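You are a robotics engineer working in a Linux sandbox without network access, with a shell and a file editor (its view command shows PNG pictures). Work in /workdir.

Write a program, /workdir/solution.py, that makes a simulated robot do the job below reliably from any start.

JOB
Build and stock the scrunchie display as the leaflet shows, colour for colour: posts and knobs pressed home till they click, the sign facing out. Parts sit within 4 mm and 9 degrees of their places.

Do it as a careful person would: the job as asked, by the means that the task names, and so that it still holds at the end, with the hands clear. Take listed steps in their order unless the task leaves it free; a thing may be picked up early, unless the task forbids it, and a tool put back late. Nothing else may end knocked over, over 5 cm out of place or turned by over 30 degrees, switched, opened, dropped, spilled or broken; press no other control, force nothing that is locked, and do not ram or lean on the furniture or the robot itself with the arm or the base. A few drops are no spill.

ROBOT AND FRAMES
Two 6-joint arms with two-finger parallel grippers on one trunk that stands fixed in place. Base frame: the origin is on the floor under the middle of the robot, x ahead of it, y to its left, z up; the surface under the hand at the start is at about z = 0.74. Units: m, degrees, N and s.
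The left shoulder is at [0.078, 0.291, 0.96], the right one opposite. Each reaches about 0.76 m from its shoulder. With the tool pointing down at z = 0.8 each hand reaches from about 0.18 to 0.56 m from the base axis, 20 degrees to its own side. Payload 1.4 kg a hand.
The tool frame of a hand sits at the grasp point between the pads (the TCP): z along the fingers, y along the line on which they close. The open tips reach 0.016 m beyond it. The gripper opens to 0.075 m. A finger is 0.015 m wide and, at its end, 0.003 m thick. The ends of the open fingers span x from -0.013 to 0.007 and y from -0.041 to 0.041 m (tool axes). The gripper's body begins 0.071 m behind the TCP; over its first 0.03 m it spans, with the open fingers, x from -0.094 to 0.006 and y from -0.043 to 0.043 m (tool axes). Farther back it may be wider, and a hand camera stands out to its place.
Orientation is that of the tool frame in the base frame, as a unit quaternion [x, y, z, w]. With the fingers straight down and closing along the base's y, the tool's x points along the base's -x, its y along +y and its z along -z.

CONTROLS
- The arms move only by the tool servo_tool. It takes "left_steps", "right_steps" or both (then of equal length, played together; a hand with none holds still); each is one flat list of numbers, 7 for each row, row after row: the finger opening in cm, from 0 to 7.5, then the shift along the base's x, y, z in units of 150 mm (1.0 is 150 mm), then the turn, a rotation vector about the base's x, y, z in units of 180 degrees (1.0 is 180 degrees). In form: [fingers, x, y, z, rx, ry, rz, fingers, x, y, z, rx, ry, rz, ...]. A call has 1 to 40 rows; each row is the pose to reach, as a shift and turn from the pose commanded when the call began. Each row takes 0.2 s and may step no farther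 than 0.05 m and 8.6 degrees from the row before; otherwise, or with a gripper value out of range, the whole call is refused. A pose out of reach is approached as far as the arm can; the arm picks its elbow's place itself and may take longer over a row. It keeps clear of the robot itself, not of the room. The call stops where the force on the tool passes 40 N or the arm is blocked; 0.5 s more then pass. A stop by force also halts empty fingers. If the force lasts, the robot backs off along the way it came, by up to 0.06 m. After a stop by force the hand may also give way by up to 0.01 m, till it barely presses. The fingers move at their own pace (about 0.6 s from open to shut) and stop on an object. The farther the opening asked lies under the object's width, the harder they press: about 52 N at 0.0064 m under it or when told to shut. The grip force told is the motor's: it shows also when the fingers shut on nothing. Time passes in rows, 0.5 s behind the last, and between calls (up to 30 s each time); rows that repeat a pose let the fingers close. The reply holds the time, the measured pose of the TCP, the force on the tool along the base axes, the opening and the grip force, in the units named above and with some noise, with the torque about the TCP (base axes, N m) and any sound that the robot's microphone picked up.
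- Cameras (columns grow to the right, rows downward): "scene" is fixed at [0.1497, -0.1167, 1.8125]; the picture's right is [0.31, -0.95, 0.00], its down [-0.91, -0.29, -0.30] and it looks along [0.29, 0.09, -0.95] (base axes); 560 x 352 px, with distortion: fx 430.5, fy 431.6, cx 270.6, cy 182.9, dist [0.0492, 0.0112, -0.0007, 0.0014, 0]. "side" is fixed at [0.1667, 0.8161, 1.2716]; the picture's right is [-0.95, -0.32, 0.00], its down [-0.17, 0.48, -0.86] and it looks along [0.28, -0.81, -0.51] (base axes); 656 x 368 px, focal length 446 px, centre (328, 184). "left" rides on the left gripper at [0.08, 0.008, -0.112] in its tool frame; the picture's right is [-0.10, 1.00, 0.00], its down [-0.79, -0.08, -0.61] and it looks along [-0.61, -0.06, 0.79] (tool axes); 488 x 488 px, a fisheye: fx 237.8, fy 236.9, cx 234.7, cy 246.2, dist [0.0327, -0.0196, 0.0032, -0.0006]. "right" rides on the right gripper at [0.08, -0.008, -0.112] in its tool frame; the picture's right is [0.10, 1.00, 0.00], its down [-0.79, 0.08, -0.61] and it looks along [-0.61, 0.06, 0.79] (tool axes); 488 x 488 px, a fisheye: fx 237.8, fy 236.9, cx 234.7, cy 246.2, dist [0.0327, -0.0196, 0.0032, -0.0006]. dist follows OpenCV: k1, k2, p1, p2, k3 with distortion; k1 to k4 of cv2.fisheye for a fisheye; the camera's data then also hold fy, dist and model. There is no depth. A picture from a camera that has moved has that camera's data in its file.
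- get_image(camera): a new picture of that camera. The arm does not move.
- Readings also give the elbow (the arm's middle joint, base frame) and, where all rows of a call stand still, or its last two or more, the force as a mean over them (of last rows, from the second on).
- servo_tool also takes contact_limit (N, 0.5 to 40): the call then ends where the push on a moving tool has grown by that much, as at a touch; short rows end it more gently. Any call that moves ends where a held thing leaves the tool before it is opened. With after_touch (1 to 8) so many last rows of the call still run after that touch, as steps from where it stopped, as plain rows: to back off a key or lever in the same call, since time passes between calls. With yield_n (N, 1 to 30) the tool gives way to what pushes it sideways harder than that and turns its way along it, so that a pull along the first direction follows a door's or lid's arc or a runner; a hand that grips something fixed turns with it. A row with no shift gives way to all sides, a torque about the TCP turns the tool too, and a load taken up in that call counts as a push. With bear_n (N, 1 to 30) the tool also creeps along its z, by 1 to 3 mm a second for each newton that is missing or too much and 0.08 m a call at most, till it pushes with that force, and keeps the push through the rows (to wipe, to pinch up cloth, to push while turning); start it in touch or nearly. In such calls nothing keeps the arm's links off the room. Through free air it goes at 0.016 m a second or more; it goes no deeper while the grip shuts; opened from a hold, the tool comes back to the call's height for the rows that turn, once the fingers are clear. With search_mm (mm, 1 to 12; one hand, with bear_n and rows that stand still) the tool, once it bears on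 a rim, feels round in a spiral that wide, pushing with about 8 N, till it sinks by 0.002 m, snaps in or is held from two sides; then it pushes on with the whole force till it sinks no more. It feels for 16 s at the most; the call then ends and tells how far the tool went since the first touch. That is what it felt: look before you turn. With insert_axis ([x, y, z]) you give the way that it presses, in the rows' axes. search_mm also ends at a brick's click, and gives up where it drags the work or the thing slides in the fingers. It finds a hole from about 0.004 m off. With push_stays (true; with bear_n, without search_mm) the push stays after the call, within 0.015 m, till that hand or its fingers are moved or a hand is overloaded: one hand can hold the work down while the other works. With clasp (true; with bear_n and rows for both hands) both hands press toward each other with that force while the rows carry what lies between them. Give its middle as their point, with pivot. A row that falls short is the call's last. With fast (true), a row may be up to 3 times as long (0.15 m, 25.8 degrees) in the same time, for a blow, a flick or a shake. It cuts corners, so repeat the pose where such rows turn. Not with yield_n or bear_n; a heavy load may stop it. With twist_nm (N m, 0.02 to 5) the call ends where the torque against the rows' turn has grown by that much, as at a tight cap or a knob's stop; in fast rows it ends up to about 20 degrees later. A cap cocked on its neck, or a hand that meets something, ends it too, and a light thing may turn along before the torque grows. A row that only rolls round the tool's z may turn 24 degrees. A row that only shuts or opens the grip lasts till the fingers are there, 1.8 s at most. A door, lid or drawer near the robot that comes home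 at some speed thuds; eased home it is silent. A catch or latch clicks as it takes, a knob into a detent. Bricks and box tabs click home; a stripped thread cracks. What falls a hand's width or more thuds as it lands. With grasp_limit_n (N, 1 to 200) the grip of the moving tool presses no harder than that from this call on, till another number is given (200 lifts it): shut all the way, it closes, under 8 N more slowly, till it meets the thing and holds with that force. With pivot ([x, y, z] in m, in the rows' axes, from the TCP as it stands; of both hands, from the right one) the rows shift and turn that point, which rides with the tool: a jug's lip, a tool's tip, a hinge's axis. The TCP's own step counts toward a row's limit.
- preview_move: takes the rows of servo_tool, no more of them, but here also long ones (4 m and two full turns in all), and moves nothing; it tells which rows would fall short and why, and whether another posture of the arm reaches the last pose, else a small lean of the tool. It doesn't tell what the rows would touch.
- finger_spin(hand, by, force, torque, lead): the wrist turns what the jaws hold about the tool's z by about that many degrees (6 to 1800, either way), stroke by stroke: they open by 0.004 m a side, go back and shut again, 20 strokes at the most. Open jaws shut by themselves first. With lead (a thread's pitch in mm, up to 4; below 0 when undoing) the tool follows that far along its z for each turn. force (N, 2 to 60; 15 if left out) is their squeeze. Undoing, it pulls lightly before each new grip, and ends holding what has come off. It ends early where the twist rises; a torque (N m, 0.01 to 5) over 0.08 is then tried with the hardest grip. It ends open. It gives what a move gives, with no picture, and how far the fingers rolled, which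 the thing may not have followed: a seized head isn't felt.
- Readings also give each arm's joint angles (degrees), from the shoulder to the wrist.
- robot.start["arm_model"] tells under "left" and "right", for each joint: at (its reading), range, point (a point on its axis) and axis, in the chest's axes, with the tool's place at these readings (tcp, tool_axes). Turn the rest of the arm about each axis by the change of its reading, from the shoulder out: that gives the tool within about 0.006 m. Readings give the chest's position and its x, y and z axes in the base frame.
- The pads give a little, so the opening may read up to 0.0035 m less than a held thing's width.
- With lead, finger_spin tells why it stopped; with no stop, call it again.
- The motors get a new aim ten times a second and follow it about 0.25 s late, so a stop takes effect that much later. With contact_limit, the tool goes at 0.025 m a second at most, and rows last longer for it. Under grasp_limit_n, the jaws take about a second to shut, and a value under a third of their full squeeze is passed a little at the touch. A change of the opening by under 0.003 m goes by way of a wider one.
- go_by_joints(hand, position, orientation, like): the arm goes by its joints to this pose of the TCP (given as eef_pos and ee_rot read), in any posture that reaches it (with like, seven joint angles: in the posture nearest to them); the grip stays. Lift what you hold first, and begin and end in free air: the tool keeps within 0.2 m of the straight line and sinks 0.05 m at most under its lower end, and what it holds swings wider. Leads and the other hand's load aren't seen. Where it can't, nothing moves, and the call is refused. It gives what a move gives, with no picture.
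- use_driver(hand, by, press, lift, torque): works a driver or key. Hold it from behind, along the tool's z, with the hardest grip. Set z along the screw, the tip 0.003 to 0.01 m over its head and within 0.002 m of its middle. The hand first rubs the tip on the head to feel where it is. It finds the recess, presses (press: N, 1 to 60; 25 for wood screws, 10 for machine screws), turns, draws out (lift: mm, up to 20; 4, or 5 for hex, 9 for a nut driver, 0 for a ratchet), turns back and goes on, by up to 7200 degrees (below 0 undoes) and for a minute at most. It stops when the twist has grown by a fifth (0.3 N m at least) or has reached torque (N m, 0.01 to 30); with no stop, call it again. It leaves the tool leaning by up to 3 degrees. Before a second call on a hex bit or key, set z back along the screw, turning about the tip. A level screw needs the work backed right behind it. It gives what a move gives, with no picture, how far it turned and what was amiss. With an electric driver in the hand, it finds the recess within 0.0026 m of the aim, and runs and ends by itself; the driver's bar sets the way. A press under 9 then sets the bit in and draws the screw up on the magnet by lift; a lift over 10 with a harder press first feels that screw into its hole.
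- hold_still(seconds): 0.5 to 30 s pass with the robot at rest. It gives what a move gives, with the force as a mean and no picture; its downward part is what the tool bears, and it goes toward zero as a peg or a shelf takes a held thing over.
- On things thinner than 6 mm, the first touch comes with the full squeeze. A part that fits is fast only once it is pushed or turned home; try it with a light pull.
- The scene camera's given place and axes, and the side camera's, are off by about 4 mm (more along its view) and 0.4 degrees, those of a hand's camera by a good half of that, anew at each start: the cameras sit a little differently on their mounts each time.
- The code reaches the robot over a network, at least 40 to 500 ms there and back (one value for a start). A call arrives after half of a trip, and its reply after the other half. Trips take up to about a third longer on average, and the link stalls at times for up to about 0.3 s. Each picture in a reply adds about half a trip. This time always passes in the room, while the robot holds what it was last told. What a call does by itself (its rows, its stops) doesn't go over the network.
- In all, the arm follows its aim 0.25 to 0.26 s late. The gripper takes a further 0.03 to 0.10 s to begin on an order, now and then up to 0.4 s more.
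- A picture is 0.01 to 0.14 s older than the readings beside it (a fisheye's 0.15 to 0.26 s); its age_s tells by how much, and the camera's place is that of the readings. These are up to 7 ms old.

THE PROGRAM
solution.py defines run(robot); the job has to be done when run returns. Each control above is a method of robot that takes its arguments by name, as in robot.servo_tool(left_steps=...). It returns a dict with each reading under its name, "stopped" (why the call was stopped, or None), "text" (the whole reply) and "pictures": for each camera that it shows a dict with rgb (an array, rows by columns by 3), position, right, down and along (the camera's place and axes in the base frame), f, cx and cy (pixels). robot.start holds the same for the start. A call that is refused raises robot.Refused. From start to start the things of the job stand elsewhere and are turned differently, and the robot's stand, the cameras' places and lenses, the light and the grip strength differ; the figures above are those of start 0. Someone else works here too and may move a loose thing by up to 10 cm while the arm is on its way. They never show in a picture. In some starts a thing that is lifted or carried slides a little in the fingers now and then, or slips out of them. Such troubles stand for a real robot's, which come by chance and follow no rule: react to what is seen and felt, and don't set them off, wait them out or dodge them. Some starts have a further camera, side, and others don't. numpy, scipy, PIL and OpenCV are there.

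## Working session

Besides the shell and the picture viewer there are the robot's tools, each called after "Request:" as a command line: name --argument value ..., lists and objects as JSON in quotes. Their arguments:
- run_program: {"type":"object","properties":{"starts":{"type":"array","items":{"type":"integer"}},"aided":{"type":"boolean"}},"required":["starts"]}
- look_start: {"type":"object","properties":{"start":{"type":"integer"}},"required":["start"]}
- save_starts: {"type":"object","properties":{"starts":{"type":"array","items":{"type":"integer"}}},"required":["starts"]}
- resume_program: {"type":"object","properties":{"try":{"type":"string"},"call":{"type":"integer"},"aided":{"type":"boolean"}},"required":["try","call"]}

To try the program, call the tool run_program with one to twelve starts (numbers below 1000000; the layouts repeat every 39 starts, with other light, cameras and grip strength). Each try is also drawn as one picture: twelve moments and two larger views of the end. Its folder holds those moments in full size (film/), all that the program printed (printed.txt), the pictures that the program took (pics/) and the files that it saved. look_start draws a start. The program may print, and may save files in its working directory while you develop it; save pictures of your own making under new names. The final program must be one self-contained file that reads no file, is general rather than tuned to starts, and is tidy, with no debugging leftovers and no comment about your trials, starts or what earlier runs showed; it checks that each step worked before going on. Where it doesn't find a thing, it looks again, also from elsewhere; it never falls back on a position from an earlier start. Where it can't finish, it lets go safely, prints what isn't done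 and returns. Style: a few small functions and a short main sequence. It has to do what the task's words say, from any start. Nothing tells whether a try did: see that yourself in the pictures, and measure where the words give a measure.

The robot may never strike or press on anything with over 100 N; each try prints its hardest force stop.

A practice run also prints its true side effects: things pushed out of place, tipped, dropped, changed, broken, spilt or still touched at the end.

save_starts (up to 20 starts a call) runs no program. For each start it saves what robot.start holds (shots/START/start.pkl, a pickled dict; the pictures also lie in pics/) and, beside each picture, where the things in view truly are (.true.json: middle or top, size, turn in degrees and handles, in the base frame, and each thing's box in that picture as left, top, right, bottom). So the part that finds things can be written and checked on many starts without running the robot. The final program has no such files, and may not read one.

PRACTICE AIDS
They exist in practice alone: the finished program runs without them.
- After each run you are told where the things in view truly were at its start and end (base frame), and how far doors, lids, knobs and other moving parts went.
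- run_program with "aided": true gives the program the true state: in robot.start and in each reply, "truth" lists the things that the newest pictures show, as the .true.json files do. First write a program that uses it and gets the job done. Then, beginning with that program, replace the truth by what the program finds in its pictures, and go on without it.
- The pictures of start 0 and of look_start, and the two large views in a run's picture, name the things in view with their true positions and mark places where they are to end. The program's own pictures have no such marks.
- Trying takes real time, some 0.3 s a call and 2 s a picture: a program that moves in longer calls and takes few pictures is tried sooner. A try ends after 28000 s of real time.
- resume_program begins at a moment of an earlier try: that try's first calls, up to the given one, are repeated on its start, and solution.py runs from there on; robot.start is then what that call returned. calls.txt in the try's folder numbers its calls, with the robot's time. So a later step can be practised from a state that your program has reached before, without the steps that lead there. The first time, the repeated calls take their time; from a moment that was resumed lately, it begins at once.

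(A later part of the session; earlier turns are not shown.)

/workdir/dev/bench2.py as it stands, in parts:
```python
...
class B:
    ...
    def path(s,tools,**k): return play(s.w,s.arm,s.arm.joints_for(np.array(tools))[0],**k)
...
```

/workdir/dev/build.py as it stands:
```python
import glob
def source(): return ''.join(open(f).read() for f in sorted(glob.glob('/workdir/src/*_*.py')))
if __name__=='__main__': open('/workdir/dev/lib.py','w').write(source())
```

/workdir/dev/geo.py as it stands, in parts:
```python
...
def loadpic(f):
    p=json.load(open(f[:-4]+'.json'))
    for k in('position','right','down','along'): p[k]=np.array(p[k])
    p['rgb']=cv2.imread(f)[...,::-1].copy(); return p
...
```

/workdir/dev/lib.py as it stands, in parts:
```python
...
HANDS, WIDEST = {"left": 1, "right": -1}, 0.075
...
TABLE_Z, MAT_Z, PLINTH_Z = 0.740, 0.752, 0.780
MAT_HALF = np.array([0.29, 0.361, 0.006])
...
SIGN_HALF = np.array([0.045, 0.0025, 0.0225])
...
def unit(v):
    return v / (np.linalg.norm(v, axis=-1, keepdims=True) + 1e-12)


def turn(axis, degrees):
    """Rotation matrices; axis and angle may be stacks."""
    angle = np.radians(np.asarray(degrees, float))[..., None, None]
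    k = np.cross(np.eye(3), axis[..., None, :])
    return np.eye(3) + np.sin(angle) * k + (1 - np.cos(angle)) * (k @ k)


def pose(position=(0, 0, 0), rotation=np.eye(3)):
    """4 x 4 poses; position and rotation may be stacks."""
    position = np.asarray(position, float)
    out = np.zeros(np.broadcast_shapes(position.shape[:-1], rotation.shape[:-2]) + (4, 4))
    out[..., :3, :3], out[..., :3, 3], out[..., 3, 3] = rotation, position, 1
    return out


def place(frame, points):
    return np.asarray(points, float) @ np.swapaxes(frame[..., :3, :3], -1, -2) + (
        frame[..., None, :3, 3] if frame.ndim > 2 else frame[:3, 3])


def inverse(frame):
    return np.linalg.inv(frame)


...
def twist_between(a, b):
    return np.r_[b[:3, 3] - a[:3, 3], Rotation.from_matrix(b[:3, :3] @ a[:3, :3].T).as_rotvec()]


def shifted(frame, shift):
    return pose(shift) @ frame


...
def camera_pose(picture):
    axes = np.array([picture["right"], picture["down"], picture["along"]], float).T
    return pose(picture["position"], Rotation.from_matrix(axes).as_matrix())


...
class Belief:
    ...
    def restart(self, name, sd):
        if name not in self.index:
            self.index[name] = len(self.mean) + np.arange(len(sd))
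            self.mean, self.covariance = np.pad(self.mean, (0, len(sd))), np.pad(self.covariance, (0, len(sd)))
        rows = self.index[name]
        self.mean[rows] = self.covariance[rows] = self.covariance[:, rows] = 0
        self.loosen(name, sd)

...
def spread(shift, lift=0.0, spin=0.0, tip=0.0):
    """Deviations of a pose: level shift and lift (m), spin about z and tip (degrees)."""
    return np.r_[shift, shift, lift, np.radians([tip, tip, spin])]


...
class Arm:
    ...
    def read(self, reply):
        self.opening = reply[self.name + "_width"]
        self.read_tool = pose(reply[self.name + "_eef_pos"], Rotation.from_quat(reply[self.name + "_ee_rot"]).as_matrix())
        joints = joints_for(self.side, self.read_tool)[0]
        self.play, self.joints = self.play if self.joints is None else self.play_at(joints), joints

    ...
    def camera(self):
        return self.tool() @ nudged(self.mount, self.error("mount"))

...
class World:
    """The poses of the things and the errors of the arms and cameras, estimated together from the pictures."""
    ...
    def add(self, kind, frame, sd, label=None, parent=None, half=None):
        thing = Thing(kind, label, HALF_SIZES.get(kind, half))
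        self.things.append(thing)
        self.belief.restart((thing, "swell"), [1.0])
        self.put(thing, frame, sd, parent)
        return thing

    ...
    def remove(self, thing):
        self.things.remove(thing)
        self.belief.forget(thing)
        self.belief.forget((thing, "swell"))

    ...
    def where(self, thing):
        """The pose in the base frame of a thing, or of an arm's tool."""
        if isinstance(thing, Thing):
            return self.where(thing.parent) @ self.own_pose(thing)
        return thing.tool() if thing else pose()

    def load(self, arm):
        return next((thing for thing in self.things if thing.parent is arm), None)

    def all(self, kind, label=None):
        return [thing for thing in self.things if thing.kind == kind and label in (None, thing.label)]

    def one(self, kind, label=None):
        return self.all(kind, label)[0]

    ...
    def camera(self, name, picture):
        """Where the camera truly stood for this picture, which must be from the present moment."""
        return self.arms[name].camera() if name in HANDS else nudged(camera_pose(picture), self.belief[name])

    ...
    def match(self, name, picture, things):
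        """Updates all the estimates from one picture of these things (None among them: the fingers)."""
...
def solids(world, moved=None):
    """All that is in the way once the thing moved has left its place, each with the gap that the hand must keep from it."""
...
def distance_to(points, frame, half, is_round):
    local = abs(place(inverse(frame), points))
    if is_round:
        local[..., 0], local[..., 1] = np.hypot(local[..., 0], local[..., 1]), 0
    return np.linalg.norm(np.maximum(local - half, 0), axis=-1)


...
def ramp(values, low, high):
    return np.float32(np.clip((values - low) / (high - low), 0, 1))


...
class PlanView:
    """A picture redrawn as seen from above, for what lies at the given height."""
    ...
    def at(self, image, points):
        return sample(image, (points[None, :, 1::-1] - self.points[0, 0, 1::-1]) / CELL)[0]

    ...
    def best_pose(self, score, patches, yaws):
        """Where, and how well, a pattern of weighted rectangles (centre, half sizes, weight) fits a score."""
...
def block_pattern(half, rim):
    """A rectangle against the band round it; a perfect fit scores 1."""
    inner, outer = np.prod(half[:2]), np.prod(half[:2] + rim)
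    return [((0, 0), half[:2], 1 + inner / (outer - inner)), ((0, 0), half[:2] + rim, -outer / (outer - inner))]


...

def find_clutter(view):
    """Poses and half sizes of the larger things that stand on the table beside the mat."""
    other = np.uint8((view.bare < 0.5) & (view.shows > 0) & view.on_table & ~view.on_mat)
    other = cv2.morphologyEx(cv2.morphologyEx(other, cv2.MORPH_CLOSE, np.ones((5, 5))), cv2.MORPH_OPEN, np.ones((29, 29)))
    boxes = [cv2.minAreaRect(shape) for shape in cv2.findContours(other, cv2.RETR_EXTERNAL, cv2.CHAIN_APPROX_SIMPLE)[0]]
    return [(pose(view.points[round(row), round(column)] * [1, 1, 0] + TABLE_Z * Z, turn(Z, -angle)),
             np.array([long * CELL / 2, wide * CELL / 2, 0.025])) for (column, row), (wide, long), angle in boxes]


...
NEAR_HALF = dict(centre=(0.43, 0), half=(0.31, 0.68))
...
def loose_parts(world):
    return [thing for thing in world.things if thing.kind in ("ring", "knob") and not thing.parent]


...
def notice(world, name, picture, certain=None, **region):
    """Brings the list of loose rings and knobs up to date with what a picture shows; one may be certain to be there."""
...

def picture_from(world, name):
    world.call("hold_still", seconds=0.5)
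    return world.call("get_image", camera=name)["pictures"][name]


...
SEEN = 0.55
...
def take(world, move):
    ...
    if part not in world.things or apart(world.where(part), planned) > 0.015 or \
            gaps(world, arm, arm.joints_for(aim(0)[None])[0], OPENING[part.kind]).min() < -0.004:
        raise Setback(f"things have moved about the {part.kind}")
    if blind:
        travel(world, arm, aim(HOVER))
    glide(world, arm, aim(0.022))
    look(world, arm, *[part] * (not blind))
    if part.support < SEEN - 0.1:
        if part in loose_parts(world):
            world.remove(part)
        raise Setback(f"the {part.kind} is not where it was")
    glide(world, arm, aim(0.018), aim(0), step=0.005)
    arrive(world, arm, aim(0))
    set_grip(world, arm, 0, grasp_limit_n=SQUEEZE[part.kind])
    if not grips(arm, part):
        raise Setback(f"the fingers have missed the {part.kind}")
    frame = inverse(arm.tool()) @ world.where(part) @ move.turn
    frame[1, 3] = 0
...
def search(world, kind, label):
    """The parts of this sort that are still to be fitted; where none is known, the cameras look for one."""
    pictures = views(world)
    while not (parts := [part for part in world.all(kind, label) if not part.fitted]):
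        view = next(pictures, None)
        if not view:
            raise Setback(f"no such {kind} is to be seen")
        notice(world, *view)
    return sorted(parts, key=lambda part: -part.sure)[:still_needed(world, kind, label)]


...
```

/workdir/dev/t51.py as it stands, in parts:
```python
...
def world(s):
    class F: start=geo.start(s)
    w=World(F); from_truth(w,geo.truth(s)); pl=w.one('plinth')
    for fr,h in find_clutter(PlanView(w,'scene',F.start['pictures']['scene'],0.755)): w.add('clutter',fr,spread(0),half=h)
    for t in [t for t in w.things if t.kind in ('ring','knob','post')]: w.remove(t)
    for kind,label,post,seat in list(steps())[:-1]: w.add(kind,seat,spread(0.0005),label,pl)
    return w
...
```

View /workdir/tmp/a.png

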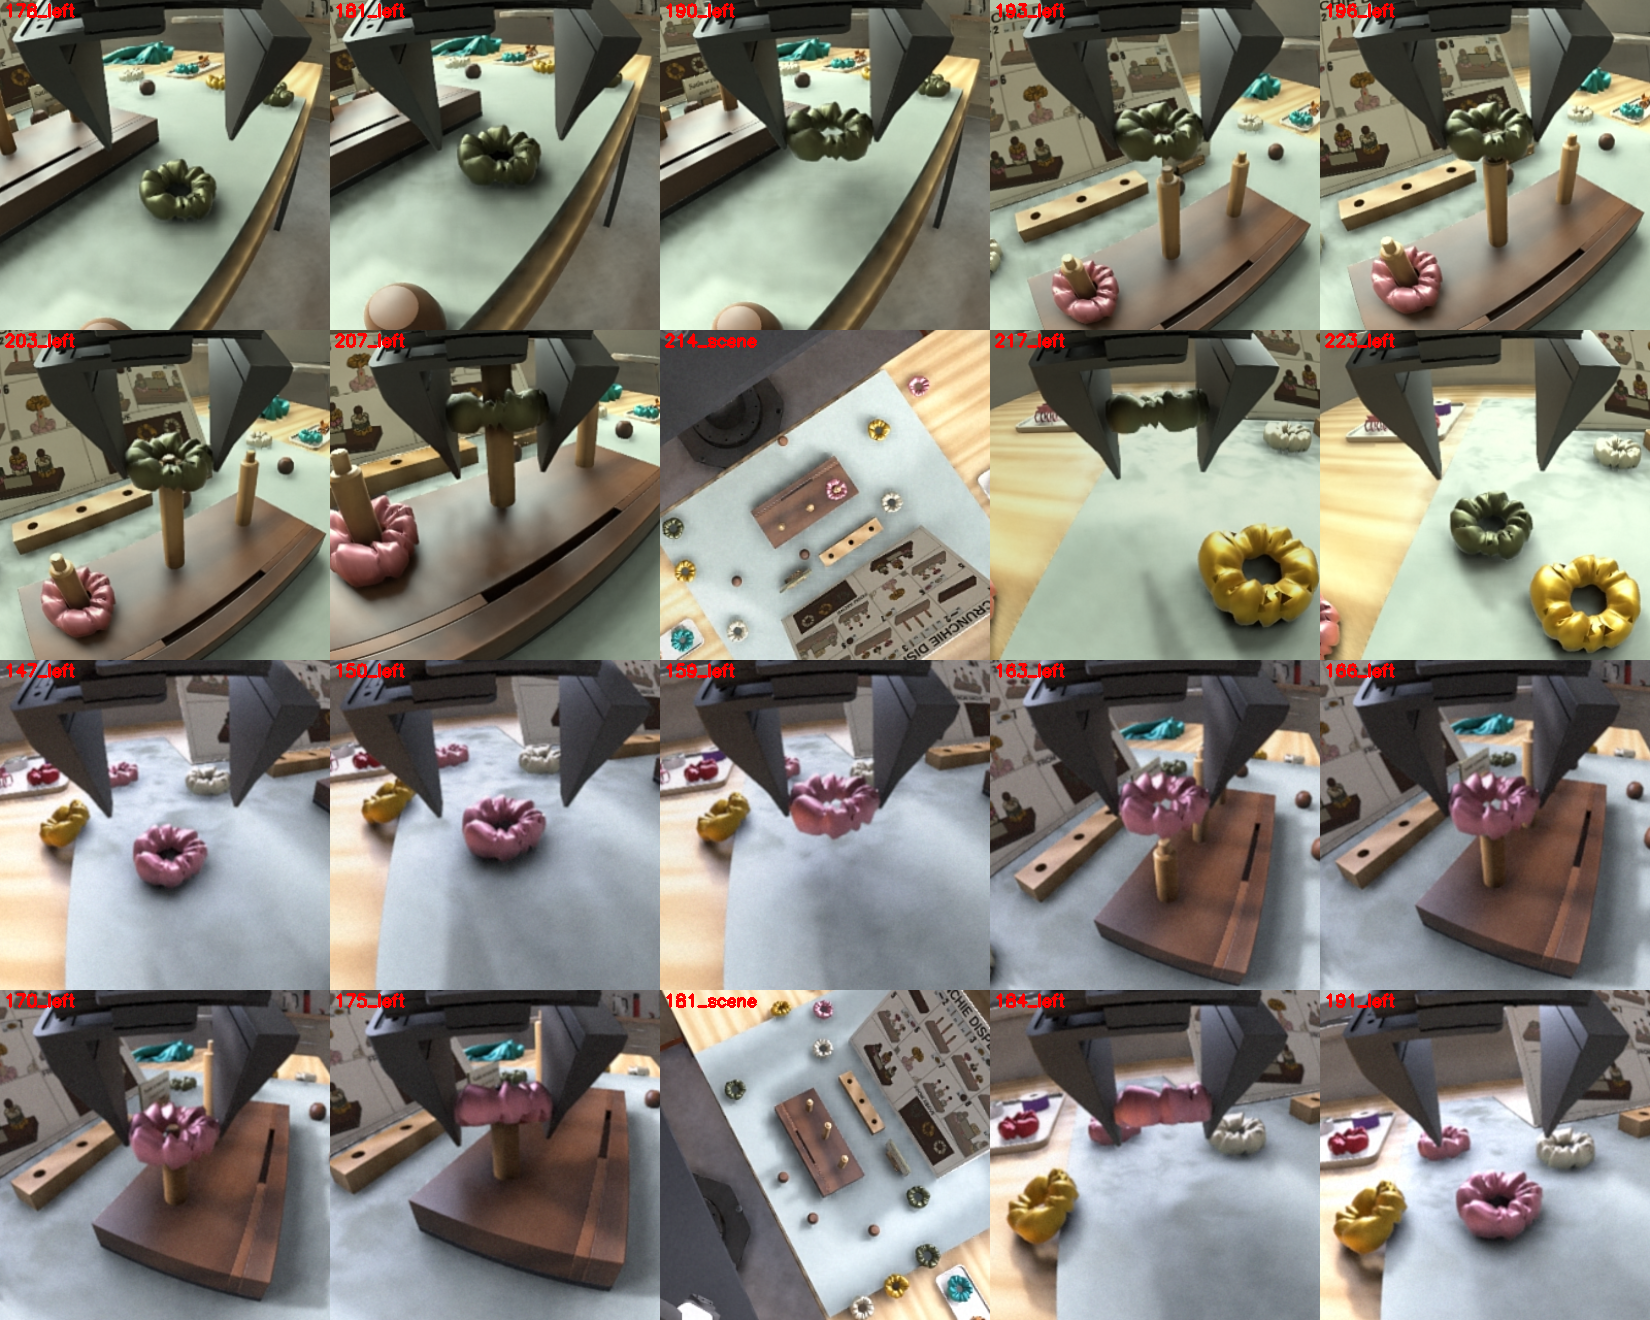

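View /workdir/tmp/c.png

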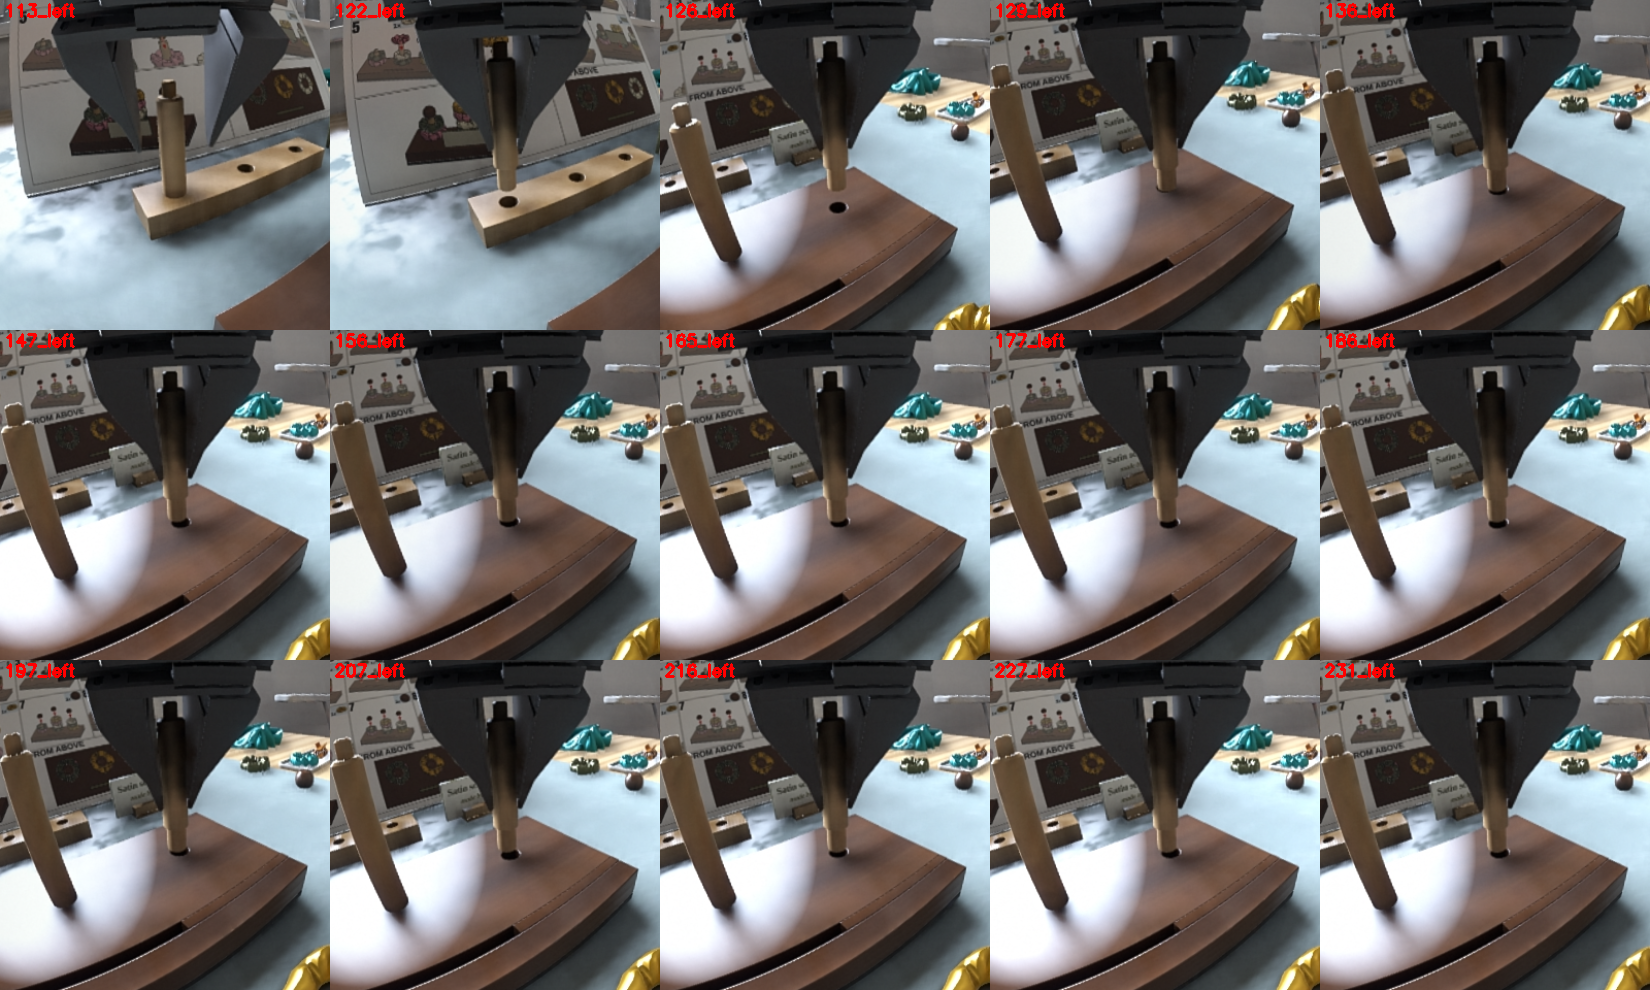

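```bash
cd /workdir; export OMP_NUM_THREADS=1; (time timeout 280 python dev/replay.py 059_start287 3) 2>&1 | tail -8; tail -30 runs/059_start287/trace.txt | cut -c1-200; ls runs/059_start287/snap | tail -5; sed -n 60,180p src/a_geom.py | grep -n -A12 "^def sample\|^def cover\|^def project"
```

```text
  File "/workdir/dev/geo.py", line 24, in start
    def start(s): return pickle.load(open(f'/workdir/shots/{s}/start.pkl','rb'))
                                     ~~~~^^^^^^^^^^^^^^^^^^^^^^^^^^^^^^^^^^^^^^
FileNotFoundError: [Errno 2] No such file or directory: '/workdir/shots/287/start.pkl'

real	0m0.706s
user	0m0.523s
sys	0m0.074s
31:def project(picture, camera, points):
32-    """Pixels of points, for a picture taken from the pose camera."""
33-    x, y, z = np.moveaxis((points - camera[:3, 3]) @ camera[:3, :3], -1, 0)
34-    k = picture.get("dist", np.zeros(5))
35-    if picture.get("model") == "fisheye":
36-        r = np.hypot(x, y) + 1e-12
37-        angle = np.minimum(np.arctan2(r, z), 1.7)
38-        scale = angle * np.polyval([k[3], k[2], k[1], k[0], 1], angle ** 2) / r
39-        u, v = x * scale, y * scale
40-    else:
41-        x, y = x / np.maximum(z, 1e-3), y / np.maximum(z, 1e-3)
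42-        r2 = np.minimum(x * x + y * y, 1.5)
43-        scale = np.polyval([k[4], k[1], k[0], 1], r2)
--
49:def sample(image, pixels, outside=0):
50-    pixels = np.clip(pixels, -9, 9999).astype(np.float32)
51-    return cv2.remap(image, pixels[..., 0], pixels[..., 1], cv2.INTER_LINEAR, borderValue=outside)
52-
53-
54:def cover(mask, pixels):
55-    cv2.fillConvexPoly(mask, cv2.convexHull(pixels.round().astype(np.int32)), 1)
56-
57-
58-# ---------------------------------------------------------------- the arms' kinematics
59-
60-UPPER_ARM, FOREARM, ELBOW_BEND = 0.264, 0.2523, 13.76
61-WRIST_LINK, TCP_FROM_WRIST = 0.074, np.array([0.044, 0.0, 0.1663])
62-HAND_CENTRE = np.array([-0.035, 0.0, -0.1])
63-JOINT_LOW = np.array([-148, -88, ELBOW_BEND, -88, 2, -118])
64-JOINT_HIGH = np.array([173, 118, 175, 88, 178, 118])
65-FRICTION = np.array([0.13, 0.42, 0.38, 0.38, 0.24, 0.22])
66-STIFFNESS = np.radians([80, 80, 80, 10, 10, 10])
tail: cannot open 'runs/059_start287/trace.txt' for reading: No such file or directory
ls: cannot access 'runs/059_start287/snap': No such file or directory
```

Request:
save_starts --starts '[287,271,283,267]'

```text
shots/287: start.pkl, pics/000_scene.true.json, pics/000_right.true.json, pics/000_left.true.json, pics/000_side.true.json
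shots/271: start.pkl, pics/000_scene.true.json, pics/000_right.true.json, pics/000_left.true.json, pics/000_side.true.json
shots/283: start.pkl, pics/000_scene.true.json, pics/000_right.true.json, pics/000_left.true.json, pics/000_side.true.json
shots/267: start.pkl, pics/000_scene.true.json, pics/000_right.true.json, pics/000_left.true.json, pics/000_side.true.json
```

```bash
cd /workdir; export OMP_NUM_THREADS=1; (time timeout 280 python dev/replay.py 059_start287 3) 2>&1 | tail -8; tail -30 runs/059_start287/trace.txt | cut -c1-200; ls runs/059_start287/snap | tail -5
```

```text
camera differs at 613
calls 612 real 83

real	1m24.070s
user	1m22.648s
sys	0m1.834s
563     right  kno 0.77/1.0 [-0.2  0.4 -0.5][0. 0. 0.] 
563 sightings ['knob 0.62 0.465,-0.373']
566     right [ 0.  -1.1 -0.1][-0.1 -0.   0.4] mat 0.71/0.1  pli 0.00/0.0  rac 0.00/0.0 
566     right  kno 0.80/1.0 [ 0.3  0.1 -0.2][0. 0. 0.] 
568   servo right {'grasp_limit_n': 200} stopped  heard None w 0.026 F 0 []
571     right [ 0.  -0.1  0.1][-0.  -0.1  0.4] mat 0.59/0.2  pli 0.00/0.0  rac 0.00/0.0 
571     right  kno 0.81/0.4 [-0.1  0.5 -0.2][ 0.  0. -0.] 
571     right  kno 0.84/0.4 [-0.3  0.  -1. ][ 0.  0. -0.] 
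574     right [ 0.8 -0.3 -0.3][-0.1 -0.1 -0.1] mat 0.78/0.3  pli 0.36/0.3  rac 0.84/0.5 
574     right  kno 0.76/0.4 [-0.  -0.3 -0.2][-0.  0.  0.] 
574     right  kno 0.77/0.4 [ 0.1 -0.2 -0.5][-0. -0. -0.] 
577     right [-0.1  0.5 -0.5][ 0.   0.  -0.1] mat 0.78/0.3  pli 0.38/0.3  rac 0.86/0.3 
577     right  kno 0.76/0.4 [-0.1 -0.1 -0. ][-0.  0. -0.] 
577     right  kno 0.76/0.4 [-0.1 -0.1 -0.1][-0.  0. -0.] 
579 DIVERGE 585 [ 3.3  3.4 -5.9][-3.3  3.1  0. ]
585     right [-0.4  0.2 -0.3][-0.1  0.1  0. ] mat 0.73/0.3  pli 0.45/0.3  rac 0.86/0.5 
585     right  kno 0.77/1.0 [ 0.5 -0.4 -0. ][-0. -0. -0.] 
585 plan_move sign None at [ 0.564 -0.093  0.778] cost 9.6 right tilt -10 relay
590     right [-0.3 -0.1  0.6][-0. -0.  0.] mat 0.79/0.4  pli 0.32/0.7  rac 0.84/0.6 
590     right  sig 0.84/1.0 [ 0.5 -0.4  0.2][-0.1  0.   0.2] 
593     right [-0.8  0.2  1.1][0.  0.1 0. ] mat 0.68/0.2  pli 0.82/0.6  rac 0.86/0.6 
593     right  sig 0.81/1.0 [-0.8 -0.5  0.1][ 0.   0.1 -0.3] 
593 sightings []
596     right [ 0.5 -0.9  0.7][-0.1  0.1 -0.1] mat 0.61/0.2  pli 0.80/0.6  rac 0.86/0.5 
596     right  sig 0.82/1.0 [-0. -0. -0.][ 0.   0.  -0.1] 
598   servo right {'grasp_limit_n': 10} stopped  heard None w 0.0045 F 0 []
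600   servo right {'grasp_limit_n': 45} stopped  heard None w 0.0045 F 0 []
604     right [-0.6 -0.1  0.5][-0.   0.1  0.1] mat 0.59/0.3  pli 0.79/0.6  rac 0.86/0.6 
604     right  sig 0.84/0.4 [ 0.1  1.  -0.1][-0.   0.4  0.1] 
604     right  sig 0.85/0.4 [ 0.2  1.  -1. ][0.  0.6 0.1] 
585_right.pkl
590_right.pkl
593_right.pkl
596_right.pkl
604_right.pkl
```

```bash
cd /workdir; grep -l -i "left the tool\|slipped" runs/*/printed.txt runs/*/trace.txt 2>/dev/null | while read f; do echo $f; grep -i -m3 "left the tool\|slipped" $f | cut -c1-150; done; ls runs | wc -l; grep -h -c "" /dev/null; for f in runs/*/trace.txt; do grep -H "plan_move sign.*relay" $f | head -1 | cut -c1-120; done
```

```text
runs/053_start261/printed.txt
Setback: the part has slipped out of the fingers
runs/059_start287/printed.txt
Setback: the right arm stopped on its way: stopped in row 18 (right hand): the held thing left the tool; the commanded pose is now the measured one
109
0
runs/026_start14/trace.txt: 34 plan_move sign None at [ 0.57  -0.097  0.778] cost 7.3 right tilt 50 relay
runs/026_start29/trace.txt: 34 plan_move sign None at [ 0.668 -0.05   0.778] cost 23.7 right tilt 40 relay
runs/029_start35/trace.txt:485 plan_move sign None at [ 0.52  -0.092  0.778] cost 7.2 right tilt -10 relay
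runs/032_start64/trace.txt:512 plan_move sign None at [ 0.633 -0.043  0.778] cost 17.3 right tilt 60 relay
runs/033_start25/trace.txt: 33 plan_move sign None at [ 0.623 -0.048  0.778] cost 19.1 right tilt 40 relay
runs/033_start64/trace.txt: 33 plan_move sign None at [ 0.631 -0.043  0.778] cost 19.0 right tilt 40 relay
runs/039_start119/trace.txt:501 plan_move sign None at [ 0.561 -0.093  0.778] cost 8.9 right tilt 30 relay
runs/040_start87/trace.txt:476 plan_move sign None at [ 0.622 -0.094  0.778] cost 13.1 right tilt 50 relay
runs/046_start185/trace.txt:512 plan_move sign None at [ 0.671 -0.05   0.778] cost 29.4 right tilt 50 relay
runs/047_start146/trace.txt:254 plan_move sign None at [ 0.67  -0.045  0.778] cost 26.9 right tilt 50 relay
runs/059_start287/trace.txt:585 plan_move sign None at [ 0.564 -0.093  0.778] cost 9.6 right tilt -10 relay
```

```bash
cd /workdir; export OMP_NUM_THREADS=1; cat > dev/e90.py <<'E'
import sys; sys.path.insert(0,'/workdir/dev')
import glob,pickle,os,re,time
from lib import *
np.set_printoptions(precision=2,suppress=True,linewidth=200)
out=[]
for tr in sorted(glob.glob('/workdir/runs/*/trace.txt')):
    D=os.path.dirname(tr)
    if int(os.path.basename(D)[:3])<26: continue
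    for n in sorted({l.split()[0] for l in open(tr) if re.search(r' sig \d',l)}):
        for f in glob.glob(f'{D}/snap/{int(n):03d}_*.pkl'):
            try:
                w,name,pic,_=pickle.load(open(f,'rb')); w.one('mat').half=MAT_HALF; s=w.one('sign')
                if s.held or name=='scene': continue
                w.match(name,pic,[None,w.one('mat'),w.one('plinth'),w.one('rack')]); w.match(name,pic,[s])
            except Exception as e: continue
            fr=w.where(s); c=unit(w.camera(name,pic)[:3,3]-fr[:3,3])@fr[:3,1]
            if abs(c)<0.2 or s.in_view<0.5 or s.support<0.5: continue
            v=PlanView(w,name,pic,fr[2,3],centre=fr[:2,3],half=(0.06,0.06))
            p=place(fr,np.linspace(-0.035,0.035,15)[:,None]*X); ok=v.at(v.shows,p)>0.9
            onmat=s.parent is None and fr[2,3]<0.78
            if ok.sum()>3: out.append((c>0,np.median(v.at(v.tints,p)[ok],0),round(c,2),onmat,f[14:]))
for o in sorted(out,key=lambda o:(o[0],o[1][2])): print(*o)
pickle.dump([o[-1] for o in out if o[3]],open('/workdir/tmp/onmat.pkl','wb'))
E
time timeout 200 python dev/e90.py
```

```text
False [ 0.25 -0.03 -1.23] -0.63 False 051_start255/snap/614_left.pkl
False [ 0.29 -0.01 -1.07] -0.78 False 026_start14/snap/037_right.pkl
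False [ 0.25 -0.   -0.94] -0.7 False 051_start260/snap/592_right.pkl
False [ 0.25  0.   -0.94] -0.6 False 050_start251/snap/602_right.pkl
False [ 0.25  0.   -0.83] -0.6 True 039_start119/snap/529_right.pkl
False [ 0.25  0.   -0.83] -0.6 True 039_start119/snap/532_right.pkl
False [ 0.21  0.   -0.79] -0.65 False 029_start35/snap/489_right.pkl
False [ 0.19 -0.   -0.77] -0.81 True 046_start185/snap/592_left.pkl
False [ 0.32 -0.   -0.74] -0.65 True 047_start146/snap/288_left.pkl
False [ 0.17  0.02 -0.73] -0.79 False 048_start249/snap/521_right.pkl
False [ 0.18  0.01 -0.72] -0.79 False 040_start116/snap/538_right.pkl
False [ 0.22 -0.   -0.7 ] -0.69 False 041_start86/snap/501_left.pkl
False [ 0.26  0.01 -0.68] -0.59 True 026_start14/snap/068_left.pkl
False [ 0.22 -0.01 -0.67] -0.62 False 039_start153/snap/635_right.pkl
False [ 0.17 -0.   -0.66] -0.63 True 026_start29/snap/065_left.pkl
False [ 0.19  0.01 -0.66] -0.76 False 046_start127/snap/650_right.pkl
False [ 0.18 -0.01 -0.65] -0.69 True 033_start64/snap/065_left.pkl
False [ 0.26 -0.   -0.64] -0.61 False 051_start247/snap/529_left.pkl
False [ 0.32  0.01 -0.63] -0.61 False 048_start245/snap/539_right.pkl
False [ 0.23 -0.01 -0.61] -0.64 False 051_start247/snap/561_left.pkl
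False [ 0.2   0.   -0.61] -0.6 True 040_start87/snap/506_right.pkl
False [ 0.22 -0.   -0.61] -0.74 False 050_start251/snap/569_right.pkl
False [ 0.16  0.01 -0.61] -0.59 False 048_start249/snap/558_right.pkl
False [ 0.23 -0.01 -0.6 ] -0.63 False 027_start6/snap/530_right.pkl
False [ 0.2  0.  -0.6] -0.81 False 051_start260/snap/561_right.pkl
False [ 0.21 -0.01 -0.59] -0.64 False 041_start86/snap/540_left.pkl
False [ 0.21 -0.02 -0.59] -0.62 False 026_start29/snap/097_left.pkl
False [ 0.19  0.01 -0.59] -0.82 False 051_start266/snap/584_right.pkl
False [ 0.21 -0.01 -0.56] -0.64 False 047_start127/snap/325_right.pkl
False [ 0.31  0.01 -0.55] -0.59 False 048_start245/snap/696_left.pkl
False [ 0.22 -0.01 -0.55] -0.69 False 053_start252/snap/574_right.pkl
False [ 0.22  0.01 -0.54] -0.56 False 049_start253/snap/584_left.pkl
False [ 0.21  0.01 -0.54] -0.75 False 047_start127/snap/293_right.pkl
False [ 0.2  -0.01 -0.54] -0.75 True 040_start87/snap/512_left.pkl
False [ 0.24  0.   -0.53] -0.77 False 039_start119/snap/505_right.pkl
False [ 0.23 -0.01 -0.53] -0.63 False 050_start254/snap/562_right.pkl
False [ 0.17 -0.   -0.52] -0.63 True 033_start64/snap/060_right.pkl
False [ 0.21  0.   -0.51] -0.68 False 027_start6/snap/495_right.pkl
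False [ 0.21 -0.02 -0.51] -0.61 False 049_start250/snap/538_left.pkl
False [ 0.21 -0.01 -0.49] -0.69 True 033_start25/snap/066_left.pkl
False [ 0.15 -0.01 -0.49] -0.81 False 032_start63/snap/627_right.pkl
False [ 0.22 -0.   -0.48] -0.64 False 046_start127/snap/682_right.pkl
False [ 0.21 -0.01 -0.48] -0.6 False 049_start250/snap/508_left.pkl
False [ 0.2  -0.01 -0.48] -0.66 False 033_start64/snap/096_left.pkl
False [ 0.31 -0.01 -0.47] -0.65 False 059_start287/snap/590_right.pkl
False [ 0.23 -0.   -0.43] -0.61 False 051_start255/snap/582_left.pkl
False [ 0.21  0.   -0.43] -0.73 False 050_start254/snap/524_right.pkl
False [ 0.18 -0.   -0.42] -0.68 False 051_start264/snap/552_right.pkl
False [ 0.23 -0.01 -0.42] -0.66 False 033_start25/snap/098_left.pkl
False [ 0.24 -0.01 -0.41] -0.62 False 051_start264/snap/584_right.pkl
False [ 0.26 -0.   -0.4 ] -0.8 False 026_start3/snap/037_right.pkl
False [ 0.24  0.   -0.4 ] -0.76 False 026_start25/snap/037_right.pkl
False [ 0.22  0.   -0.39] -0.59 False 039_start153/snap/604_right.pkl
False [ 0.29 -0.   -0.38] -0.62 False 048_start245/snap/530_right.pkl
False [ 0.21 -0.01 -0.37] -0.83 False 033_start64/snap/037_right.pkl
False [ 0.21  0.   -0.36] -0.83 False 032_start64/snap/518_right.pkl
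False [ 0.21 -0.   -0.36] -0.64 True 033_start25/snap/061_right.pkl
False [ 0.29 -0.   -0.36] -0.61 False 048_start245/snap/686_right.pkl
False [ 0.2   0.   -0.34] -0.79 False 040_start87/snap/480_right.pkl
False [ 0.28 -0.01 -0.31] -0.6 False 048_start245/snap/728_left.pkl
False [ 0.28 -0.   -0.29] -0.6 False 048_start245/snap/644_right.pkl
False [ 0.28 -0.   -0.27] -0.6 False 048_start245/snap/634_left.pkl
False [ 0.23  0.   -0.24] -0.83 False 033_start25/snap/037_right.pkl
False [ 0.27 -0.01 -0.22] -0.61 False 048_start245/snap/591_right.pkl
False [ 0.14 -0.01 -0.2 ] -0.66 False 046_start185/snap/622_left.pkl
False [ 0.26  0.   -0.18] -0.8 False 048_start245/snap/500_right.pkl
False [ 0.16 -0.01 -0.16] -0.61 False 047_start146/snap/320_left.pkl
False [ 0.2  -0.01 -0.16] -0.66 False 049_start253/snap/554_left.pkl
False [ 0.26 -0.01 -0.15] -0.65 False 048_start245/snap/602_left.pkl
False [ 0.14 -0.02 -0.1 ] -0.46 False 051_start266/snap/616_right.pkl
False [ 0.16 -0.02  0.14] -0.6 False 040_start116/snap/568_right.pkl
True [ 0.54  0.07 -1.85] 0.43 False 029_start35/snap/544_right.pkl
True [ 0.5   0.09 -1.7 ] 0.67 False 026_start14/snap/095_left.pkl
True [ 0.34  0.12 -1.59] 0.65 True 029_start35/snap/513_right.pkl
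True [ 0.36  0.12 -1.5 ] 0.65 True 029_start35/snap/516_right.pkl
True [ 0.51  0.1  -1.3 ] 0.69 False 026_start3/snap/066_right.pkl
True [ 0.58  0.06 -1.15] 0.56 False 053_start252/snap/606_right.pkl
True [ 0.37  0.12 -0.88] 0.62 True 026_start29/snap/060_right.pkl
True [ 0.38  0.09 -0.82] 0.62 True 026_start14/snap/063_right.pkl
True [ 0.32  0.11 -0.55] 0.61 True 046_start185/snap/587_right.pkl
True [ 0.31  0.09 -0.39] 0.58 True 047_start146/snap/282_right.pkl
real	0m43.466s
user	0m40.850s
sys	0m2.099s
```

```bash
cd /workdir; export OMP_NUM_THREADS=1; python - <<'E'
import re
p='src/d2_find.py'; s=open(p).read()
s=s.replace('''def find_clutter(view):''','''def find_sign(foot, top, free):
    """A standing sign shows as two straight edges, one above the other."""
    def edges(view):
        steps = cv2.morphologyEx(view.tints * np.float32([1, 2.5, 0.6]), cv2.MORPH_GRADIENT, np.ones((3, 3)))
        return ramp(np.linalg.norm(steps, axis=-1), 0.08, 0.25) * view.shows

    score = np.minimum(edges(foot), edges(top)) * foot.on_mat * foot.on_table * free
    return foot.best_pose(score, block_pattern(SIGN_HALF, 0.012), np.arange(0, 180, 3))


def find_clutter(view):''')
open(p,'w').write(s)
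p='src/e2_watch.py'; s=open(p).read()
s=s.replace('''def picture_from(world, name):''','''def notice_sign(world, name, picture):
    """Adds the sign if it stands on the mat and shows one of its faces to a hand's camera. The back is the green one."""
    foot, face, top = (PlanView(world, name, picture, MAT_Z + k * SIGN_HALF[2], **NEAR_HALF) for k in range(3))
    free = np.all([distance_to(face.points, *shape) > 0.008 for *shape, _ in solids(world)], 0)
    fit, frame = find_sign(foot, top, free)
    frame = shifted(frame, SIGN_HALF * Z)
    facing = unit(world.camera(name, picture)[:3, 3] - frame[:3, 3]) @ frame[:3, 1]
    if name in HANDS and fit > 0.4 and abs(facing) > 0.3:
        green = np.median(face.at(face.tints[..., 1], place(frame, np.linspace(-0.03 * X, 0.03 * X)))) > 0.04
        sign = world.add("sign", frame @ pose(rotation=turn(Z, 180 * (green != (facing > 0)))), spread(0.005, 0.0005, 4))
        world.match(name, picture, [sign])
        if sign.support < SEEN or sign.in_view < 0.7:
            world.remove(sign)


def picture_from(world, name):''')
open(p,'w').write(s)
p='src/f_job.py'; s=open(p).read()
s=s.replace('''        notice(world, *view)
''','''        (notice_sign if kind == "sign" else notice)(world, *view)
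''')
s=s.replace('''        if part in loose_parts(world):
            world.remove(part)''','''        if not part.parent and planned[2, 3] < PLINTH_Z:
            world.remove(part)''')
open(p,'w').write(s)
E
cd dev; python build.py; cd ..; cat > dev/e91.py <<'E'
import sys; sys.path.insert(0,'/workdir/dev')
import glob,pickle,os,re,time,lib,geo
from lib import *
np.set_printoptions(precision=3,suppress=True,linewidth=200)
fs=lib.find_sign; last={}
def g(*a):
    last['o']=fs(*a); return last['o']
lib.find_sign=g
_rm=World.remove
def rm(w,t): last['rm']=(round(t.support,2),round(t.in_view,2)); _rm(w,t)
World.remove=rm
def trial(w,name,pic,true,tag):
    last.pop('rm',None); t=time.time(); notice_sign(w,name,pic); fit,fr=last['o']; s=w.all('sign')
    print(tag,f'fit {fit:.2f} raw err',(fr-true)[:2,3]*1000,'->',(f'sup {s[0].support:.2f} view {s[0].in_view:.2f}',(w.where(s[0])-true)[:3,3]*1000,np.degrees(twist_between(true,w.where(s[0]))[3:])) if s else ('none',last.get('rm')),round(time.time()-t,1))
    for x in s: _rm(w,x)
w,name,pic,_=pickle.load(open('/workdir/runs/059_start287/snap/604_right.pkl','rb')); w.one('mat').half=MAT_HALF; w.remove(w.one('sign'))
true=pose([0.371,0.035,0.7745],turn(Z,64))
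for f in sorted(glob.glob('/workdir/runs/059_start287/pics/*.png')):
    n=int(os.path.basename(f)[:3]); name=f.split('_')[-1][:-4]
    if not 614<n<675: continue
    p=geo.loadpic(f)
    if name in HANDS:
        a=w.arms[name]; t=camera_pose(p)@inverse(a.mount)
        a.read({name+'_width':0.075,name+'_eef_pos':t[:3,3],name+'_ee_rot':Rotation.from_matrix(t[:3,:3]).as_quat()})
        w.belief.restart((name,'wobble'),spread(0.0008,0.0008,0.2,0.2)); w.match(name,p,[None,*map(w.one,('mat','plinth','rack'))])
    trial(w,name,p,true,f'{n} {name}')
for f in pickle.load(open('/workdir/tmp/onmat.pkl','rb')):
    w,name,pic,_=pickle.load(open('/workdir/runs/'+f,'rb')); w.one('mat').half=MAT_HALF; s=w.one('sign')
    w.match(name,pic,[None,w.one('mat'),w.one('plinth'),w.one('rack')]); w.match(name,pic,[s]); true=w.where(s); w.remove(s)
    trial(w,name,pic,true,f)
E
time timeout 200 python dev/e91.py
```

```text
615 scene fit 0.27 raw err [-121.   27.] -> ('none', None) 1.9
619 left fit 0.66 raw err [-13. -15.] -> ('none', (np.float64(0.43), np.float64(0.87))) 1.4
622 left fit 0.85 raw err [-5.  1.] -> ('sup 0.84 view 1.00', array([-4.717,  6.621, -0.137]), array([0.   , 0.   , 1.209])) 1.9
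625 left fit 0.26 raw err [219. 471.] -> ('none', None) 2.1
628 left fit 0.78 raw err [-5.  1.] -> ('sup 0.86 view 1.00', array([-7.395,  3.787, -0.083]), array([0.   , 0.   , 2.301])) 1.6
633 right fit 0.73 raw err [-5.  1.] -> ('none', None) 1.5
636 right fit 0.79 raw err [-1.  1.] -> ('none', None) 1.5
640 right fit 0.36 raw err [ 181. -121.] -> ('none', None) 1.5
643 right fit 0.39 raw err [ -43. -363.] -> ('none', None) 1.5
646 scene fit 0.39 raw err [ 181. -137.] -> ('none', None) 1.4
648 scene fit 0.40 raw err [ 181. -139.] -> ('none', None) 1.6
651 left fit 0.68 raw err [-11. -11.] -> ('none', (np.float64(0.87), np.float64(0.66))) 1.4
654 left fit 0.84 raw err [-5.  1.] -> ('sup 0.81 view 1.00', array([-4.801,  5.169, -0.124]), array([0.   , 0.   , 1.443])) 1.5
657 left fit 0.26 raw err [219. 469.] -> ('none', None) 1.4
660 left fit 0.78 raw err [-7. -1.] -> ('sup 0.85 view 1.00', array([-7.8  ,  2.973, -0.057]), array([0.   , 0.   , 2.555])) 1.5
664 right fit 0.72 raw err [-5.  1.] -> ('none', None) 1.9
667 right fit 0.80 raw err [-1. -1.] -> ('none', None) 1.5
670 right fit 0.36 raw err [ 181. -121.] -> ('none', None) 1.4
674 right fit 0.44 raw err [ -15. -365.] -> ('none', None) 1.4
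026_start14/snap/063_right.pkl fit 0.67 raw err [  -9.096 -162.116] -> ('sup 0.61 view 0.85', array([ -10.395, -164.521,    2.792]), array([ 1.121, -0.494, 61.467])) 1.4
026_start14/snap/068_left.pkl fit 0.47 raw err [-28.419 -17.784] -> ('none', (np.float64(0.39), np.float64(1.0))) 1.5
026_start29/snap/060_right.pkl fit 0.72 raw err [-1.748 -2.09 ] -> ('sup 0.86 view 1.00', array([-0.787, -0.938,  1.141]), array([ 0.34 , -0.202, -0.132])) 1.4
026_start29/snap/065_left.pkl fit 0.27 raw err [133.102   2.366] -> ('none', None) 1.5
029_start35/snap/513_right.pkl fit 0.80 raw err [-1.573 -2.028] -> ('sup 0.87 view 1.00', array([-2.82 , -0.824,  3.351]), array([-0.462,  0.136, -0.911])) 1.4
029_start35/snap/516_right.pkl fit 0.76 raw err [-2.348 -0.282] -> ('sup 0.87 view 1.00', array([-4.913, -1.295,  0.234]), array([-0.462,  0.135, -0.751])) 1.9
033_start25/snap/061_right.pkl fit 0.27 raw err [ -2.993 160.833] -> ('none', None) 2.4
033_start25/snap/066_left.pkl fit 0.31 raw err [-0.96   1.326] -> ('none', None) 1.7
033_start64/snap/060_right.pkl fit 0.27 raw err [153.048 -18.521] -> ('none', None) 1.7
033_start64/snap/065_left.pkl fit 0.37 raw err [-0.842  2.185] -> ('none', None) 2.1
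039_start119/snap/529_right.pkl fit 0.27 raw err [185.45    5.241] -> ('none', None) 1.3
039_start119/snap/532_right.pkl fit 0.26 raw err [182.68   -5.237] -> ('none', None) 1.3
040_start87/snap/506_right.pkl fit 0.36 raw err [-2.105 -1.375] -> ('none', None) 1.3
040_start87/snap/512_left.pkl fit 0.61 raw err [-0.43   2.123] -> ('sup 0.80 view 0.98', array([-1.618,  1.15 , -0.033]), array([ 0.178,  0.044, -2.358])) 1.3
046_start185/snap/587_right.pkl fit 0.52 raw err [ -46.82  -111.694] -> ('none', None) 1.3
046_start185/snap/592_left.pkl fit 0.28 raw err [118.987  26.361] -> ('none', None) 1.3
047_start146/snap/282_right.pkl fit 0.28 raw err [130.047  70.115] -> ('none', None) 1.4
047_start146/snap/288_left.pkl fit 0.69 raw err [1.019 0.636] -> ('sup 0.83 view 1.00', array([-0.637,  0.954,  0.69 ]), array([ 0.191, -1.446, -1.501])) 1.4
real	1m5.248s
user	1m3.087s
sys	0m2.475s
```

```bash
cd /workdir; export OMP_NUM_THREADS=1; sed -i 's/axis=-1), 0.08, 0.25) \* view.shows/axis=-1), 0.05, 0.16) * view.shows/' src/d2_find.py; sed -i 's/fit > 0.4 and abs(facing) > 0.3/fit > 0.25 and abs(facing) > 0.25/; s/sign.support < SEEN or sign.in_view < 0.7/sign.support < 0.7 or sign.in_view < 0.6/' src/e2_watch.py; cd dev; python build.py; cd ..; sed -i 's/614<n<675/614<n<645/' dev/e91.py; time timeout 200 python dev/e91.py
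```

```text
615 scene fit 0.56 raw err [  35. -361.] -> ('none', None) 1.8
619 left fit 0.54 raw err [-13. -15.] -> ('none', (np.float64(0.43), np.float64(0.87))) 1.8
622 left fit 0.68 raw err [-5.  1.] -> ('sup 0.84 view 1.00', array([-4.717,  6.621, -0.137]), array([0.   , 0.   , 1.209])) 1.7
625 left fit 0.36 raw err [-17. 357.] -> ('none', None) 2.1
628 left fit 0.63 raw err [-7. -1.] -> ('sup 0.86 view 1.00', array([-7.583,  3.611, -0.084]), array([0.   , 0.   , 2.529])) 1.9
633 right fit 0.64 raw err [-7. -1.] -> ('none', None) 1.9
636 right fit 0.76 raw err [-1.  1.] -> ('none', None) 1.8
640 right fit 0.44 raw err [ 181. -115.] -> ('none', (np.float64(0.45), np.float64(1.0))) 1.7
643 right fit 0.48 raw err [ -17. -363.] -> ('none', None) 1.4
026_start14/snap/063_right.pkl fit 0.67 raw err [  -9.096 -162.116] -> ('none', (np.float64(0.61), np.float64(0.85))) 1.7
026_start14/snap/068_left.pkl fit 0.47 raw err [-18.419 -11.784] -> ('none', (np.float64(0.64), np.float64(1.0))) 1.7
026_start29/snap/060_right.pkl fit 0.71 raw err [ 2.252 -2.09 ] -> ('sup 0.86 view 1.00', array([ 0.062, -0.873,  1.126]), array([ 0.34 , -0.202, -0.131])) 1.4
026_start29/snap/065_left.pkl fit 0.33 raw err [-8.898  2.366] -> ('sup 0.81 view 1.00', array([-1.696,  0.132,  0.06 ]), array([ 0.34 , -0.201,  0.067])) 2.0
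029_start35/snap/513_right.pkl fit 0.63 raw err [-1.573 -2.028] -> ('sup 0.87 view 1.00', array([-2.82 , -0.824,  3.351]), array([-0.462,  0.136, -0.911])) 2.1
029_start35/snap/516_right.pkl fit 0.65 raw err [-2.348 -2.282] -> ('sup 0.87 view 1.00', array([-4.909, -1.431,  0.236]), array([-0.462,  0.135, -0.59 ])) 1.5
033_start25/snap/061_right.pkl fit 0.33 raw err [ -0.993 -25.167] -> ('none', (np.float64(0.51), np.float64(0.83))) 1.9
033_start25/snap/066_left.pkl fit 0.50 raw err [-0.96   3.326] -> ('sup 0.85 view 1.00', array([-0.426,  0.805,  0.252]), array([-0.223,  0.391,  0.236])) 2.0
033_start64/snap/060_right.pkl fit 0.41 raw err [-2.952 -6.521] -> ('sup 0.82 view 1.00', array([-2.259, -2.7  ,  1.138]), array([-1.134,  0.306, -1.25 ])) 2.4
033_start64/snap/065_left.pkl fit 0.52 raw err [-0.842  2.185] -> ('sup 0.82 view 1.00', array([-1.011,  0.67 ,  1.016]), array([-1.14 ,  0.282,  0.128])) 1.7
039_start119/snap/529_right.pkl fit 0.38 raw err [-18.55   27.241] -> ('none', None) 1.4
039_start119/snap/532_right.pkl fit 0.37 raw err [-3.32  -3.237] -> ('sup 0.84 view 1.00', array([-0.312, -0.439,  1.226]), array([ 1.456, -0.214,  1.398])) 1.5
040_start87/snap/506_right.pkl fit 0.65 raw err [-2.105 -1.375] -> ('sup 0.86 view 1.00', array([-3.382, -0.679,  2.783]), array([ 0.177,  0.046, -0.033])) 1.5
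040_start87/snap/512_left.pkl fit 0.71 raw err [-0.43   2.123] -> ('sup 0.80 view 0.98', array([-1.618,  1.15 , -0.033]), array([ 0.178,  0.044, -2.358])) 1.4
046_start185/snap/587_right.pkl fit 0.56 raw err [ -46.82  -121.694] -> ('none', None) 1.4
046_start185/snap/592_left.pkl fit 0.39 raw err [-39.013 146.361] -> ('sup 0.77 view 0.73', array([-45.288, 151.187,   0.15 ]), array([ 0.226, -0.276, 59.041])) 1.5
047_start146/snap/282_right.pkl fit 0.30 raw err [-149.953  -81.885] -> ('none', (np.float64(0.4), np.float64(1.0))) 1.4
047_start146/snap/288_left.pkl fit 0.67 raw err [-2.981 -1.364] -> ('sup 0.83 view 1.00', array([-1.164,  0.652,  0.71 ]), array([ 0.191, -1.446, -1.507])) 1.3
real	0m52.047s
user	0m50.850s
sys	0m1.478s
```

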